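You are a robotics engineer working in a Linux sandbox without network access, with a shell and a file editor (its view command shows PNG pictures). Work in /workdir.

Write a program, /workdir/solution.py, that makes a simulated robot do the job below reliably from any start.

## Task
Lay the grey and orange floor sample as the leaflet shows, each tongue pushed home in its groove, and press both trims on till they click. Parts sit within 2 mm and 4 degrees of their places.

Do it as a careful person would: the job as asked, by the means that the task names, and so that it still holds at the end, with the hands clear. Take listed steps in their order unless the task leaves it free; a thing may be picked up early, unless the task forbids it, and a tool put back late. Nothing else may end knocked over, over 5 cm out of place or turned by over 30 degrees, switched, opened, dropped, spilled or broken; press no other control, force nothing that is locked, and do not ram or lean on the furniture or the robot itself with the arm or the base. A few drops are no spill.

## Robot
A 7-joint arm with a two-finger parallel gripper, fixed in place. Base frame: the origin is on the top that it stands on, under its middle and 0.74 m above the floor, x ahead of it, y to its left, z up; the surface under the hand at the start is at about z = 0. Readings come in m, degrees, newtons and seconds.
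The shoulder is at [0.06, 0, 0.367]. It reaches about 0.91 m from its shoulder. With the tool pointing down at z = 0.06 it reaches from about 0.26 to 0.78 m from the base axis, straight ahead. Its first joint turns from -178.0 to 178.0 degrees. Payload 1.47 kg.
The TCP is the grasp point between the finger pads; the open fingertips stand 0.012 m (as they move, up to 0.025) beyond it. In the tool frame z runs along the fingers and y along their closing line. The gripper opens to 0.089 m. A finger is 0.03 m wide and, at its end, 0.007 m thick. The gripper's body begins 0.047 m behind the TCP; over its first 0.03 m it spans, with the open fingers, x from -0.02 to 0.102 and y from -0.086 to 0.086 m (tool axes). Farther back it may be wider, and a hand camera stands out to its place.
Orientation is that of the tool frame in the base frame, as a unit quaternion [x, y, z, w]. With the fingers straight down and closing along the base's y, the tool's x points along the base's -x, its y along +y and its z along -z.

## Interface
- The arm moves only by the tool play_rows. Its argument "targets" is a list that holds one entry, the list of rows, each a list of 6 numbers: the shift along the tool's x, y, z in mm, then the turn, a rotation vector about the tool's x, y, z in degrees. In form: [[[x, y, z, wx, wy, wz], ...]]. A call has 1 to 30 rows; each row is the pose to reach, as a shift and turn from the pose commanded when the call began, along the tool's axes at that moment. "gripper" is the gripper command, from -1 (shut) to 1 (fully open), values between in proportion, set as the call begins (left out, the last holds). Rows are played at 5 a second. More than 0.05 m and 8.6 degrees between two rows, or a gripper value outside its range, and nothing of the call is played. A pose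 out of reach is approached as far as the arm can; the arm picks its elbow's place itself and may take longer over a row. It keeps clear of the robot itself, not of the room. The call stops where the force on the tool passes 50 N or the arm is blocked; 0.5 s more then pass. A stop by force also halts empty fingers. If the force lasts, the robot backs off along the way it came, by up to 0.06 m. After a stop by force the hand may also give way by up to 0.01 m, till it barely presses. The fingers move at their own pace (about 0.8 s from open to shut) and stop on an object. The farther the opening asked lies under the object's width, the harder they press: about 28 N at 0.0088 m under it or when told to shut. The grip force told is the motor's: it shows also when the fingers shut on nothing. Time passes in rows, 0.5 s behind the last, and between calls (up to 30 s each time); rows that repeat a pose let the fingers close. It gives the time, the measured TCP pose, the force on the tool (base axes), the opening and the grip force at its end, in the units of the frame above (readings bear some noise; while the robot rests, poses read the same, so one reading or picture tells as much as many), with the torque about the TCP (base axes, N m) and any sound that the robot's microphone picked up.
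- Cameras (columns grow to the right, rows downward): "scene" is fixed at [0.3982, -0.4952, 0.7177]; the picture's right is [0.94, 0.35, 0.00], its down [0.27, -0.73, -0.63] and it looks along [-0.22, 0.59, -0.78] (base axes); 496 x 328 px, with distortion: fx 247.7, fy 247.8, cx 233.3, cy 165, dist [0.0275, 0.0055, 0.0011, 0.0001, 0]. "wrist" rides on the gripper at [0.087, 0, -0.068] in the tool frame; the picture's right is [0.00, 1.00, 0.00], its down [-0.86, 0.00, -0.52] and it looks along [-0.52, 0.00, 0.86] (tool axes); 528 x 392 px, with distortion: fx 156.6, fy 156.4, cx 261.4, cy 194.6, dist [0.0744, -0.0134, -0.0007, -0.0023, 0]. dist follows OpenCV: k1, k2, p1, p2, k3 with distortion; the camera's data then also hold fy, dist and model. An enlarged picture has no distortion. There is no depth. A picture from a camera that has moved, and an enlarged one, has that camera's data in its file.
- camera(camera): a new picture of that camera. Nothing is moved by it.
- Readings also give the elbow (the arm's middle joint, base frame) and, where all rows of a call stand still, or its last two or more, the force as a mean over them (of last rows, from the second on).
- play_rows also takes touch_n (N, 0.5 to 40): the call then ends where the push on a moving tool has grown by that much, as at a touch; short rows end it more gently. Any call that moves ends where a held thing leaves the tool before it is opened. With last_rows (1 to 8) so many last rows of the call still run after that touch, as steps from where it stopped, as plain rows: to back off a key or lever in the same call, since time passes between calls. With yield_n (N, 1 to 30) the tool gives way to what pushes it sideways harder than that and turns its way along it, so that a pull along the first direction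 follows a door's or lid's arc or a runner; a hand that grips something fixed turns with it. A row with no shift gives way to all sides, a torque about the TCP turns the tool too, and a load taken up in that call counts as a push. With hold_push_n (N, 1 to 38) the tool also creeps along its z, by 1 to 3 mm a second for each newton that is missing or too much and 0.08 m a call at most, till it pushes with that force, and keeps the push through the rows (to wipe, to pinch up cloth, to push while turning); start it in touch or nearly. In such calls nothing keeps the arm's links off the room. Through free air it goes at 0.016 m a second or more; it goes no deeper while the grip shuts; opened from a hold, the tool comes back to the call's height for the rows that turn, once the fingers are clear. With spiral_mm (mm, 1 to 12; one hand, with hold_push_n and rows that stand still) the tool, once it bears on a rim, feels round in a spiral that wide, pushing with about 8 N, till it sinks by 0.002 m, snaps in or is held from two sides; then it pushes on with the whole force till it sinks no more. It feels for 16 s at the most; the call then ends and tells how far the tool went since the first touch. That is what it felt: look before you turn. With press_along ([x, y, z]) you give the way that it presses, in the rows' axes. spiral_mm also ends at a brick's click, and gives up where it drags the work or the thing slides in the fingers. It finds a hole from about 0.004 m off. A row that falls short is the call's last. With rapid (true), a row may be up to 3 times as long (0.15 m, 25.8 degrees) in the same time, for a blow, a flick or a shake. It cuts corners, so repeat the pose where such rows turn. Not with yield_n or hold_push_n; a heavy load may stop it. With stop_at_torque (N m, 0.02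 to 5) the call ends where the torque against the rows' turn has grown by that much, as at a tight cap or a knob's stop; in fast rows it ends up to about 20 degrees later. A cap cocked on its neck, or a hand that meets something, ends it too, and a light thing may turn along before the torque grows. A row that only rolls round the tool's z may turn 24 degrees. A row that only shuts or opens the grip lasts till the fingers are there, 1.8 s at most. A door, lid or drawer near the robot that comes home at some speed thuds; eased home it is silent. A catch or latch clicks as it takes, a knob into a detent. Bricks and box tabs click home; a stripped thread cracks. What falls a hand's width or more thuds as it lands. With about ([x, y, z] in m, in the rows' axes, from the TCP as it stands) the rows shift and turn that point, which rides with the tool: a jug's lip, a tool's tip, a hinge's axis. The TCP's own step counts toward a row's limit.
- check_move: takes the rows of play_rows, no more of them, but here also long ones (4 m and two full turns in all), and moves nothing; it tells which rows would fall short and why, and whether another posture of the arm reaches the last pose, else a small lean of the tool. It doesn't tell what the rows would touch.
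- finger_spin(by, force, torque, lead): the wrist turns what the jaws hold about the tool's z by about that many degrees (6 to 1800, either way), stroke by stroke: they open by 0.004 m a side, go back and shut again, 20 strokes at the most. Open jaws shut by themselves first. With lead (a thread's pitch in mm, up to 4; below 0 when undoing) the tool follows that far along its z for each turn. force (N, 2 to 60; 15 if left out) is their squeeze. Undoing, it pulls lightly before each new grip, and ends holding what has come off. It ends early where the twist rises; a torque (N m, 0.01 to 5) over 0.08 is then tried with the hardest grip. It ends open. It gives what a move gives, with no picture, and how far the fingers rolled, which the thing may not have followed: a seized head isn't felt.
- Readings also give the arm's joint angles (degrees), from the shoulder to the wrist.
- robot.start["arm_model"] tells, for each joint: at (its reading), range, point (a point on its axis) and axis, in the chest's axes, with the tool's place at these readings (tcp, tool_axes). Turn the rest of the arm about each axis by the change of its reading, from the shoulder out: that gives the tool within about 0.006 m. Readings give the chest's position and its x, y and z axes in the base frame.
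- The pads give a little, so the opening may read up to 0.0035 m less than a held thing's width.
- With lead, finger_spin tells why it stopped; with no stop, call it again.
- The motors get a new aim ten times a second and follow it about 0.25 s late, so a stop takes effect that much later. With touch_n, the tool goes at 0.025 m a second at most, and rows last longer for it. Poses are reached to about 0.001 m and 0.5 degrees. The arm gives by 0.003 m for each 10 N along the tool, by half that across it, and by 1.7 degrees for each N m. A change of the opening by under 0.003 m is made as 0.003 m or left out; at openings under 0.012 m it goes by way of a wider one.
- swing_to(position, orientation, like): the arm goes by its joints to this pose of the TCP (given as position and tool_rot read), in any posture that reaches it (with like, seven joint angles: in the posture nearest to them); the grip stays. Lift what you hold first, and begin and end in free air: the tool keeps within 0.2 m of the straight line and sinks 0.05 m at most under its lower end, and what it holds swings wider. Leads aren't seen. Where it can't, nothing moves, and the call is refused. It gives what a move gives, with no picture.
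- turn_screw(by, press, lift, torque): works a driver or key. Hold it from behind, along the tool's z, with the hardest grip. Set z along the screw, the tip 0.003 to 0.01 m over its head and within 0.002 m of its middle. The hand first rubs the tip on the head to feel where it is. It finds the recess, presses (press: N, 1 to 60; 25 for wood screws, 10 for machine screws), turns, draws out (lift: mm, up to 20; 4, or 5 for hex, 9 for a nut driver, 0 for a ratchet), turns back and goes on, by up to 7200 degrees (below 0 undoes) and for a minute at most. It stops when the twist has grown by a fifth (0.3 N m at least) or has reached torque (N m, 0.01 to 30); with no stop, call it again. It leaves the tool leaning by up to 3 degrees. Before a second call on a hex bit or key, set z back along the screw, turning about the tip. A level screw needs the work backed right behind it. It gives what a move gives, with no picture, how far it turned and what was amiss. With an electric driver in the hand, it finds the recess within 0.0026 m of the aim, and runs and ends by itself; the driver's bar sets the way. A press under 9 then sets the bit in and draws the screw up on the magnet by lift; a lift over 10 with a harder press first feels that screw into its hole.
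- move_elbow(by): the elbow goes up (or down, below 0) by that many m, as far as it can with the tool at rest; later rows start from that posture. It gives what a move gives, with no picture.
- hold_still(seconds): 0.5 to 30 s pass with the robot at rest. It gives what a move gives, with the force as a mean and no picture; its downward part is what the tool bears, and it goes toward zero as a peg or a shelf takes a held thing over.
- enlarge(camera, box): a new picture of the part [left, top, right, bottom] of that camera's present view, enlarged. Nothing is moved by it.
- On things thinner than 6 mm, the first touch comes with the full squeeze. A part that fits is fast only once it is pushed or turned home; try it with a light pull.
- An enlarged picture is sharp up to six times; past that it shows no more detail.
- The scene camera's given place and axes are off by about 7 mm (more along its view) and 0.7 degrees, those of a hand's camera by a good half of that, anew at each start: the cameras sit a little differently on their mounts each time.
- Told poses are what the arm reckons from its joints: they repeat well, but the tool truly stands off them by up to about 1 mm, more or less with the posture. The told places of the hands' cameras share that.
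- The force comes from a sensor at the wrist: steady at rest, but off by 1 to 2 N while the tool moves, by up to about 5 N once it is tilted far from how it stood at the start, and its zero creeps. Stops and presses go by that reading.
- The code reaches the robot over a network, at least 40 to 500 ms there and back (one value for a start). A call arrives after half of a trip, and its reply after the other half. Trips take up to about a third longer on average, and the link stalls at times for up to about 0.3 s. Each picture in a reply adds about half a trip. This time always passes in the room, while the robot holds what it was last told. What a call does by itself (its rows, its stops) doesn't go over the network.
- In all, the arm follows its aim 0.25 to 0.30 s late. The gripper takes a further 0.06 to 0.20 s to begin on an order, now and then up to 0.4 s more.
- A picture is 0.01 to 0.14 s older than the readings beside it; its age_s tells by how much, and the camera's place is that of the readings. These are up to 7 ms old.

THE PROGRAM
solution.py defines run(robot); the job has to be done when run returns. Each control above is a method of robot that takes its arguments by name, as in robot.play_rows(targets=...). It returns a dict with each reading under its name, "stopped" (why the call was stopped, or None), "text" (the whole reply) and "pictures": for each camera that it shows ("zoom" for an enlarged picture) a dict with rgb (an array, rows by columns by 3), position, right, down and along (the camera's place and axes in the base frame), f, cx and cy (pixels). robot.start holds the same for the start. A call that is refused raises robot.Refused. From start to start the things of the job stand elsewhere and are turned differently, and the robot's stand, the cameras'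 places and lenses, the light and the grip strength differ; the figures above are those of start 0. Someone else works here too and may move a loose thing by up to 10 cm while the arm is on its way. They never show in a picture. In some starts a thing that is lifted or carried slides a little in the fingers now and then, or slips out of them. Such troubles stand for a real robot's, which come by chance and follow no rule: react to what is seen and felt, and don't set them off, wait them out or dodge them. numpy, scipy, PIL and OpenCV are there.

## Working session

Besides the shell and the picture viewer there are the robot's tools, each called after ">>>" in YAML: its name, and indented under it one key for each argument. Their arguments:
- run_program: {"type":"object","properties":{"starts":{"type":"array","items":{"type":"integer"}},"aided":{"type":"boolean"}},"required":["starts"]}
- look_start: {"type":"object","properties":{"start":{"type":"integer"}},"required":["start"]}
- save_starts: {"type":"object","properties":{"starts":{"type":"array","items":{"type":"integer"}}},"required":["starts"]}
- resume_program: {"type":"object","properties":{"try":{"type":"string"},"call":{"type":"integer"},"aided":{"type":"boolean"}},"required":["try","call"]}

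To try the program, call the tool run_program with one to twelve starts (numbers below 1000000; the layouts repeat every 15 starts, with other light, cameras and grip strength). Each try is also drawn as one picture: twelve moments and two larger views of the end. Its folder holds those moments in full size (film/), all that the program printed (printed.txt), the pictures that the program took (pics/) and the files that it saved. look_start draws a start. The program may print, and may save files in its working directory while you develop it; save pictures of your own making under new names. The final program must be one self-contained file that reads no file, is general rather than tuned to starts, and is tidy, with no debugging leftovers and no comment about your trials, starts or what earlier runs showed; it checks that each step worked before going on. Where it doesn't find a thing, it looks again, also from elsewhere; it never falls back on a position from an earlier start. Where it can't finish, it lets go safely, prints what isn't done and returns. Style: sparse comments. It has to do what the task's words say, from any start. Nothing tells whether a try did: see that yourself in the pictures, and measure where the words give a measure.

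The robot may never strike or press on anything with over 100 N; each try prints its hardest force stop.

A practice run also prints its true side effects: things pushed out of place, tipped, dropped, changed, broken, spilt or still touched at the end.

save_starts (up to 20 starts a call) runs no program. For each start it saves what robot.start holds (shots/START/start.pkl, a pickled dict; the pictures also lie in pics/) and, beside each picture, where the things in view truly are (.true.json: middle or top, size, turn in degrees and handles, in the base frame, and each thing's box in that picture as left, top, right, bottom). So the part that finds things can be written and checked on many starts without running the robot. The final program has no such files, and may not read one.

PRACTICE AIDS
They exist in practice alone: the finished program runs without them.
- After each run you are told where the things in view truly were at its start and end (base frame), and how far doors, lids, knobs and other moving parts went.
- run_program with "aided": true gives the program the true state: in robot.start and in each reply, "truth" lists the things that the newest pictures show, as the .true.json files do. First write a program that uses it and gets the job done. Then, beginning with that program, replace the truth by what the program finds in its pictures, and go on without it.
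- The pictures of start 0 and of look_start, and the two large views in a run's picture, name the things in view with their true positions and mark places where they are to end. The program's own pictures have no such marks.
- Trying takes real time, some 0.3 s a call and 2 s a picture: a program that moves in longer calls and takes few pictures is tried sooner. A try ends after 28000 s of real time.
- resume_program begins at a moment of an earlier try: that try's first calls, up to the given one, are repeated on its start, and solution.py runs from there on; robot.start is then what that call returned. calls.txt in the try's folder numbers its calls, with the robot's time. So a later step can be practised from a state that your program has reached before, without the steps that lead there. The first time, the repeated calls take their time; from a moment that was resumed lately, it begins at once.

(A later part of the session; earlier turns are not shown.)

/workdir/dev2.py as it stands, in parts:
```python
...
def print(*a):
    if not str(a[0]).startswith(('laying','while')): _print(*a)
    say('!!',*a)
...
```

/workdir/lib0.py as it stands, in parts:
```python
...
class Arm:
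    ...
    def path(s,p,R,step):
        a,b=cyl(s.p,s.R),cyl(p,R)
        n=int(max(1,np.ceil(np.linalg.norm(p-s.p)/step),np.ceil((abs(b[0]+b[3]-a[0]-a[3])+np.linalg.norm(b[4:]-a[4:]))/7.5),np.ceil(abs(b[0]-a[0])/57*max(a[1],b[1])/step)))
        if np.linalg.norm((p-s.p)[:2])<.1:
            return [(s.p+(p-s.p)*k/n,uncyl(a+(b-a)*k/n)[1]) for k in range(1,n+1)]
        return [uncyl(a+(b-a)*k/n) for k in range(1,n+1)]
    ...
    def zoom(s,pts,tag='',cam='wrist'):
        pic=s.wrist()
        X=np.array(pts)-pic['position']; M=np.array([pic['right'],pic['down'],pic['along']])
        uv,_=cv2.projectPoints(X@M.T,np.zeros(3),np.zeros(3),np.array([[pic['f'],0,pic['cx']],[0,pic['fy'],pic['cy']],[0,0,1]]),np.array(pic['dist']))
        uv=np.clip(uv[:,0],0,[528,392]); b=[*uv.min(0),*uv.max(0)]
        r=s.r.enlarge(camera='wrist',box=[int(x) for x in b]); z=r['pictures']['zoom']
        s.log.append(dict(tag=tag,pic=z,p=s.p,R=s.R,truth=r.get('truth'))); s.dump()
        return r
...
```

View /workdir/v/m243.png

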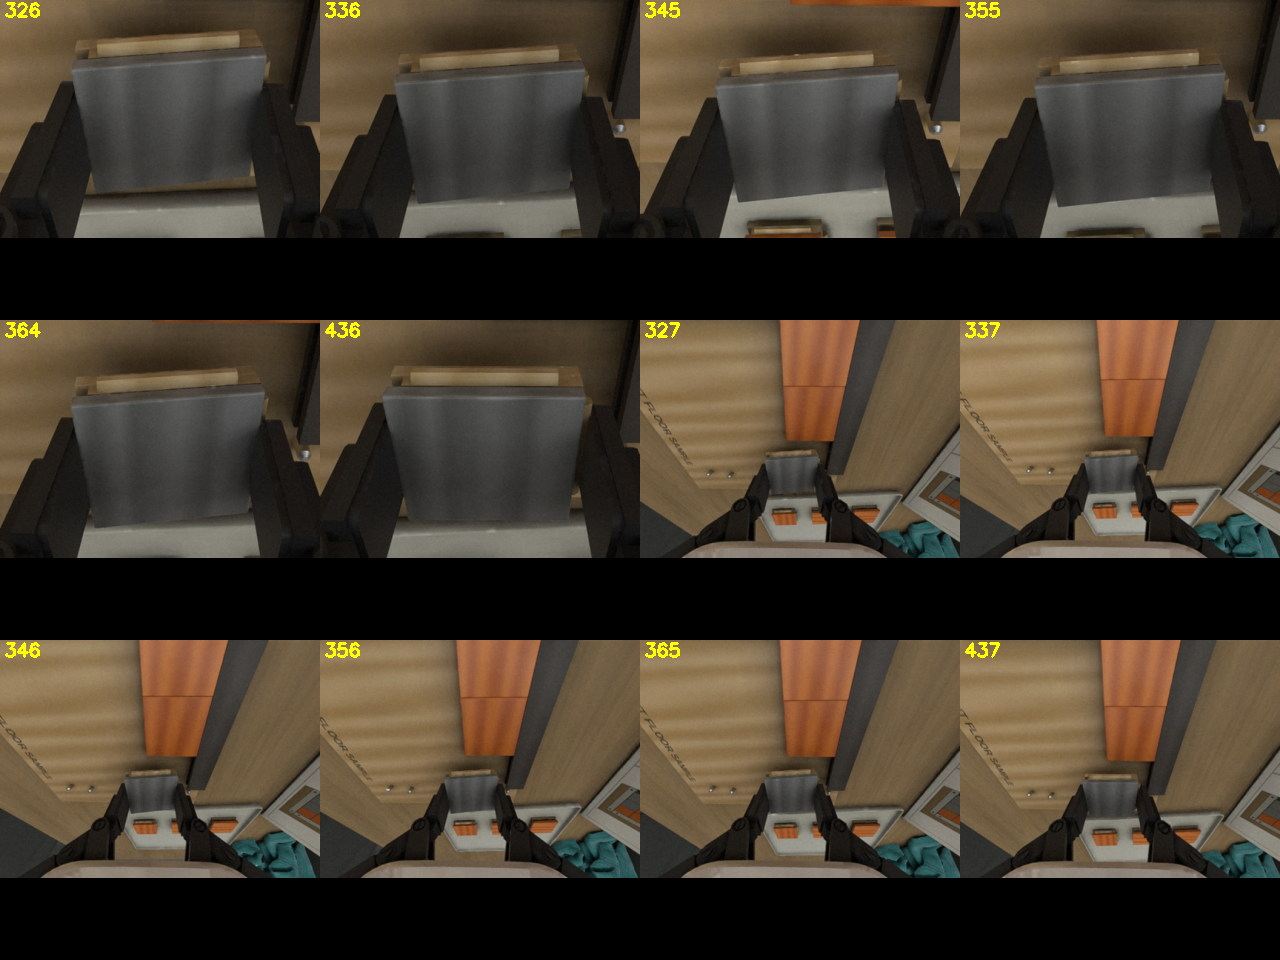

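```bash
cd /workdir && python - <<'EOF'
import json,glob,os,numpy as np,cv2
d='/workdir/runs/061_start243/pics/'
fs=sorted(glob.glob(d+'*zoom.json'),key=lambda f:int(os.path.basename(f).split('_')[0]))
P=[(int(os.path.basename(f).split('_')[0]),json.load(open(f))) for f in fs]
print(' '.join('%d:%.2f,%.2f,%.2f'%(n,*j['position']) for n,j in P if n>640))
EOF
awk '$4=="enlarge"{printf "%s ",$1}' runs/061_start243/calls.txt; echo; tail -2 runs/061_start243/calls.txt
```

```text
645:0.71,0.21,0.13 655:0.65,0.11,0.14 656:0.65,0.11,0.14 662:0.65,0.11,0.14 663:0.65,0.11,0.14 673:0.65,0.10,0.15 674:0.65,0.10,0.15 683:0.65,0.10,0.15 684:0.65,0.10,0.15 693:0.65,0.10,0.15 694:0.65,0.10,0.15 719:0.69,0.30,0.40 725:0.64,0.27,0.22 726:0.64,0.27,0.22 737:0.71,0.21,0.13 746:0.65,0.11,0.14 747:0.65,0.11,0.14 786:0.61,0.04,0.29 787:0.61,0.04,0.29 799:0.32,-0.22,0.21 800:0.32,-0.22,0.21 806:0.37,-0.28,0.13 816:0.59,-0.10,0.14 817:0.59,-0.10,0.14 855:0.59,-0.01,0.29 856:0.59,-0.01,0.29 863:0.39,-0.15,0.21 864:0.39,-0.15,0.21 871:0.44,-0.21,0.13 881:0.64,-0.07,0.14 882:0.64,-0.07,0.14 919:0.60,-0.01,0.29 920:0.60,-0.01,0.29 928:0.58,0.34,0.22 929:0.58,0.34,0.22 937:0.64,0.27,0.13 946:0.69,0.06,0.14 947:0.69,0.06,0.14 988:0.59,0.08,0.29 989:0.59,0.08,0.29 1010:0.25,0.06,0.28 1011:0.25,0.06,0.28 1043:0.29,0.06,0.10 1054:0.66,-0.01,0.11 1055:0.66,-0.01,0.11 1061:0.66,-0.01,0.11 1062:0.66,-0.01,0.11 1073:0.60,-0.01,0.29 1074:0.60,-0.01,0.29 1109:0.26,-0.05,0.28 1110:0.26,-0.05,0.28 1149:0.31,0.00,0.10 1159:0.66,0.04,0.11 1160:0.66,0.04,0.11 1175:0.59,0.08,0.29 1176:0.59,0.08,0.29 1204:0.59,0.08,0.29 1205:0.59,0.08,0.29 1206:0.59,0.08,0.29 1207:0.59,0.08,0.29 1208:0.59,0.08,0.29 1209:0.59,0.08,0.29 1210:0.59,0.08,0.29 1211:0.59,0.08,0.29 1212:0.59,0.08,0.29 1213:0.59,0.08,0.29 1214:0.59,0.08,0.29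 1215:0.59,0.08,0.29
2 3 17 18 35 47 59 65 71 77 82 89 95 100 101 109 119 120 163 164 175 176 190 197 198 240 241 249 262 263 276 286 287 295 296 304 305 313 314 322 323 356 369 370 381 390 391 438 439 451 452 461 471 472 509 510 517 518 525 534 535 574 575 581 582 591 601 602 608 609 618 619 628 629 638 639 663 669 670 681 689 690 728 729 741 742 748 757 758 795 796 803 804 811 821 822 858 859 867 868 875 884 885 925 926 947 948 979 990 991 997 998 1009 1010 1044 1045 1084 1093 1094 1109 1110 1137 1138 1139 1140 1141 1142 1143 1144 1145 1146 1147 1148 
1147 1413.3 s enlarge
1148 1413.6 s enlarge
```

```bash
cd /workdir && python - <<'EOF'
import numpy as np,cv2
d='/workdir/runs/061_start243/pics/'
ims=[]
for n in (645,655,662,673,683,693,737,746):
    im=cv2.imread(d+'%03d_zoom.png'%n); im=cv2.resize(im,(320,238),interpolation=cv2.INTER_AREA)
    cv2.putText(im,str(n),(4,16),0,.6,(0,255,255),2); ims.append(im)
cv2.imwrite('v/m243.png',np.vstack([np.hstack(ims[i:i+4]) for i in (0,4)]))
EOF
grep -n "def fit_held" -A32 src/p2_view.py
```

```text
390:def fit_held(view, kind, T):
391-    """The pose of a part in the fingers, its x axis toward the camera; None if it is not clear."""
392-    edges = part_edges(kind)
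393-    view.hidden[:] = 0
394-    T = fit([view], edges, T, [0.003, 0.0007, 0.002, 0.5, 3, 0.5])
395-    return T if seen_merit(view, edges, T) > 0.25 else None
396-
397-
398-def pushable(kind, place, T):
399-    """Whether a part lies so on the board that pushing or pressing takes it home."""
400-    x, y, z = (T - place)[:3, 3]
401-    turn = abs(wrap(bearing(T[:, 0]) - bearing(place[:, 0]), 360 if kind in TONES else 180))
402-    if kind not in TONES:
403-        return np.hypot(x, y) < 0.0035 and abs(z) < 0.004 and turn < 1.5
404-    return -0.003 < x < 0.025 and -0.025 < y < 0.003 and abs(z) < 0.003 and turn < 8
405-
406-
407-def seated(place, T, tolerance):
408-    x, y = (T - place)[:2, 3]
409-    return x < tolerance and y > -tolerance and abs(T[1, 0]) < 0.025
410-
411-
```

View /workdir/v/m243.png

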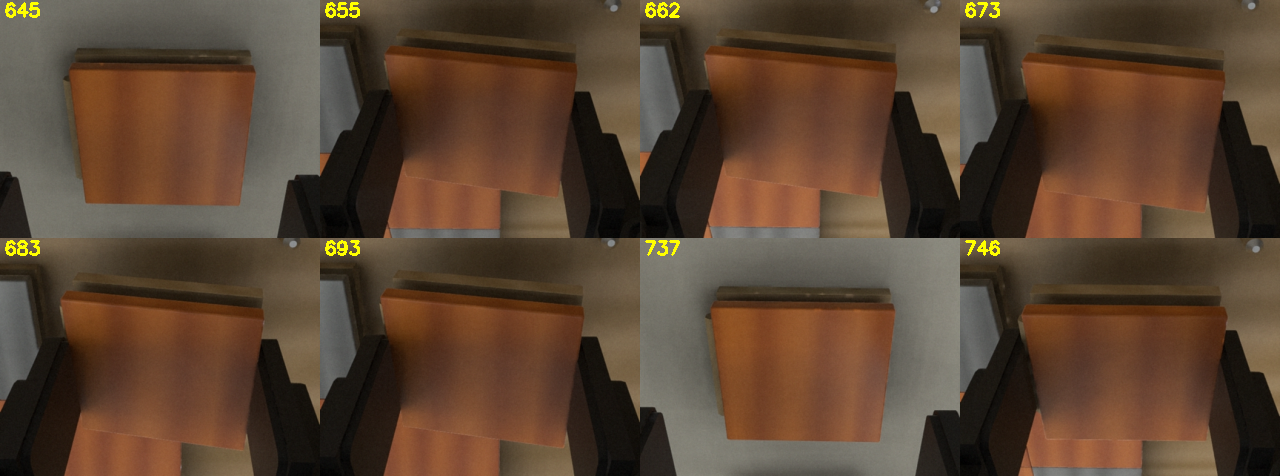

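```bash
cd /workdir && cmp solution.py runs/061_start243/solution.py && cmp solution.py runs/060_start241/solution.py && echo same && python - <<'EOF'
import json,glob,numpy as np,cv2
L={240:(.669,-.183,-135),241:(.555,.356,-91),242:(.688,-.156,-135),243:(.29,.29,45),244:(.367,-.603,180),245:(.374,-.55,180),246:(.39,-.6,180),247:(.367,-.555,180),233:(.34,-.55,180),234:(.39,-.6,180),235:(.492,-.359,-135),251:(.356,-.6,179),237:(.6,.29,-90),238:(.39,-.55,180),239:(.34,-.6,180)}
W,H=420,306; ims=[]
for s,(x,y,a) in L.items():
    c,n=np.cos(np.radians(a)),np.sin(np.radians(a)); R=np.array([[c,-n,0],[n,c,0],[0,0,1]])
    u,v=np.meshgrid(np.linspace(-.21,.21,W),np.linspace(.5,-.5,H))
    P=(np.stack([u,v*.1525,v*.265],-1))@R.T+[x,y,.133]
    best=(0,None)
    for f in glob.glob(f'runs/06[01]_start{s}/pics/*_zoom.json'):
        j=json.load(open(f)); 
        if j['position'][2]<.33: continue
        d=P-j['position']; z=d@j['along']
        if z.min()<.03: continue
        px=j['f']*(d@j['right'])/z+j['cx']; py=j['f']*(d@j['down'])/z+j['cy']
        im=cv2.imread(f[:-4]+'png'); ok=(px>0)&(py>0)&(px<im.shape[1])&(py<im.shape[0])
        area=np.abs(np.gradient(px,axis=1)*np.gradient(py,axis=0)-np.gradient(px,axis=0)*np.gradient(py,axis=1))
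        sc=ok.mean()**4*np.sqrt(area).mean()
        if sc>best[0]: best=(sc,cv2.remap(im,px.astype('f4'),py.astype('f4'),cv2.INTER_CUBIC))
    im=best[1]; cv2.putText(im,str(s%15),(4,18),0,.7,(255,0,0),2); ims.append(im)
ims.append(ims[0]*0)
cv2.imwrite('v/leaflets.png',np.vstack([np.hstack(ims[i:i+4]) for i in range(0,16,4)]))
EOF
```

```text
same
```

View /workdir/v/leaflets.png

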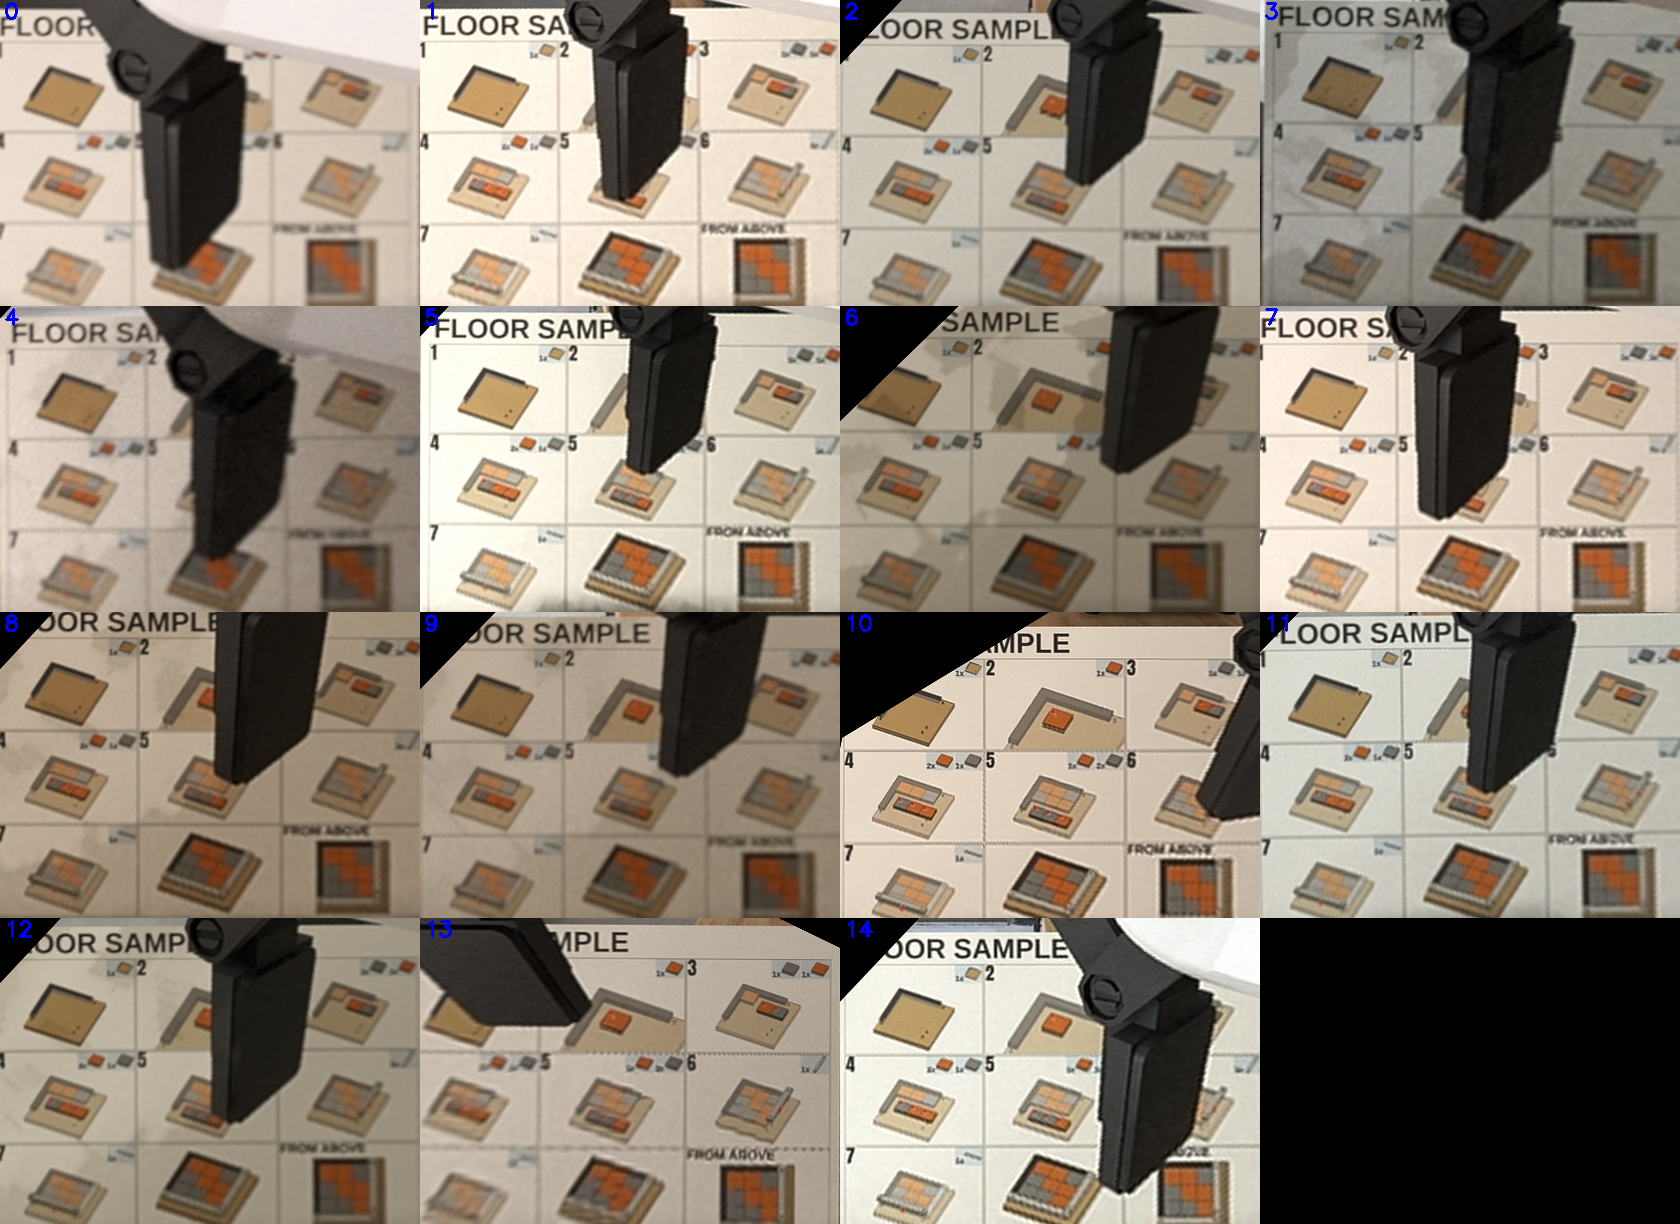

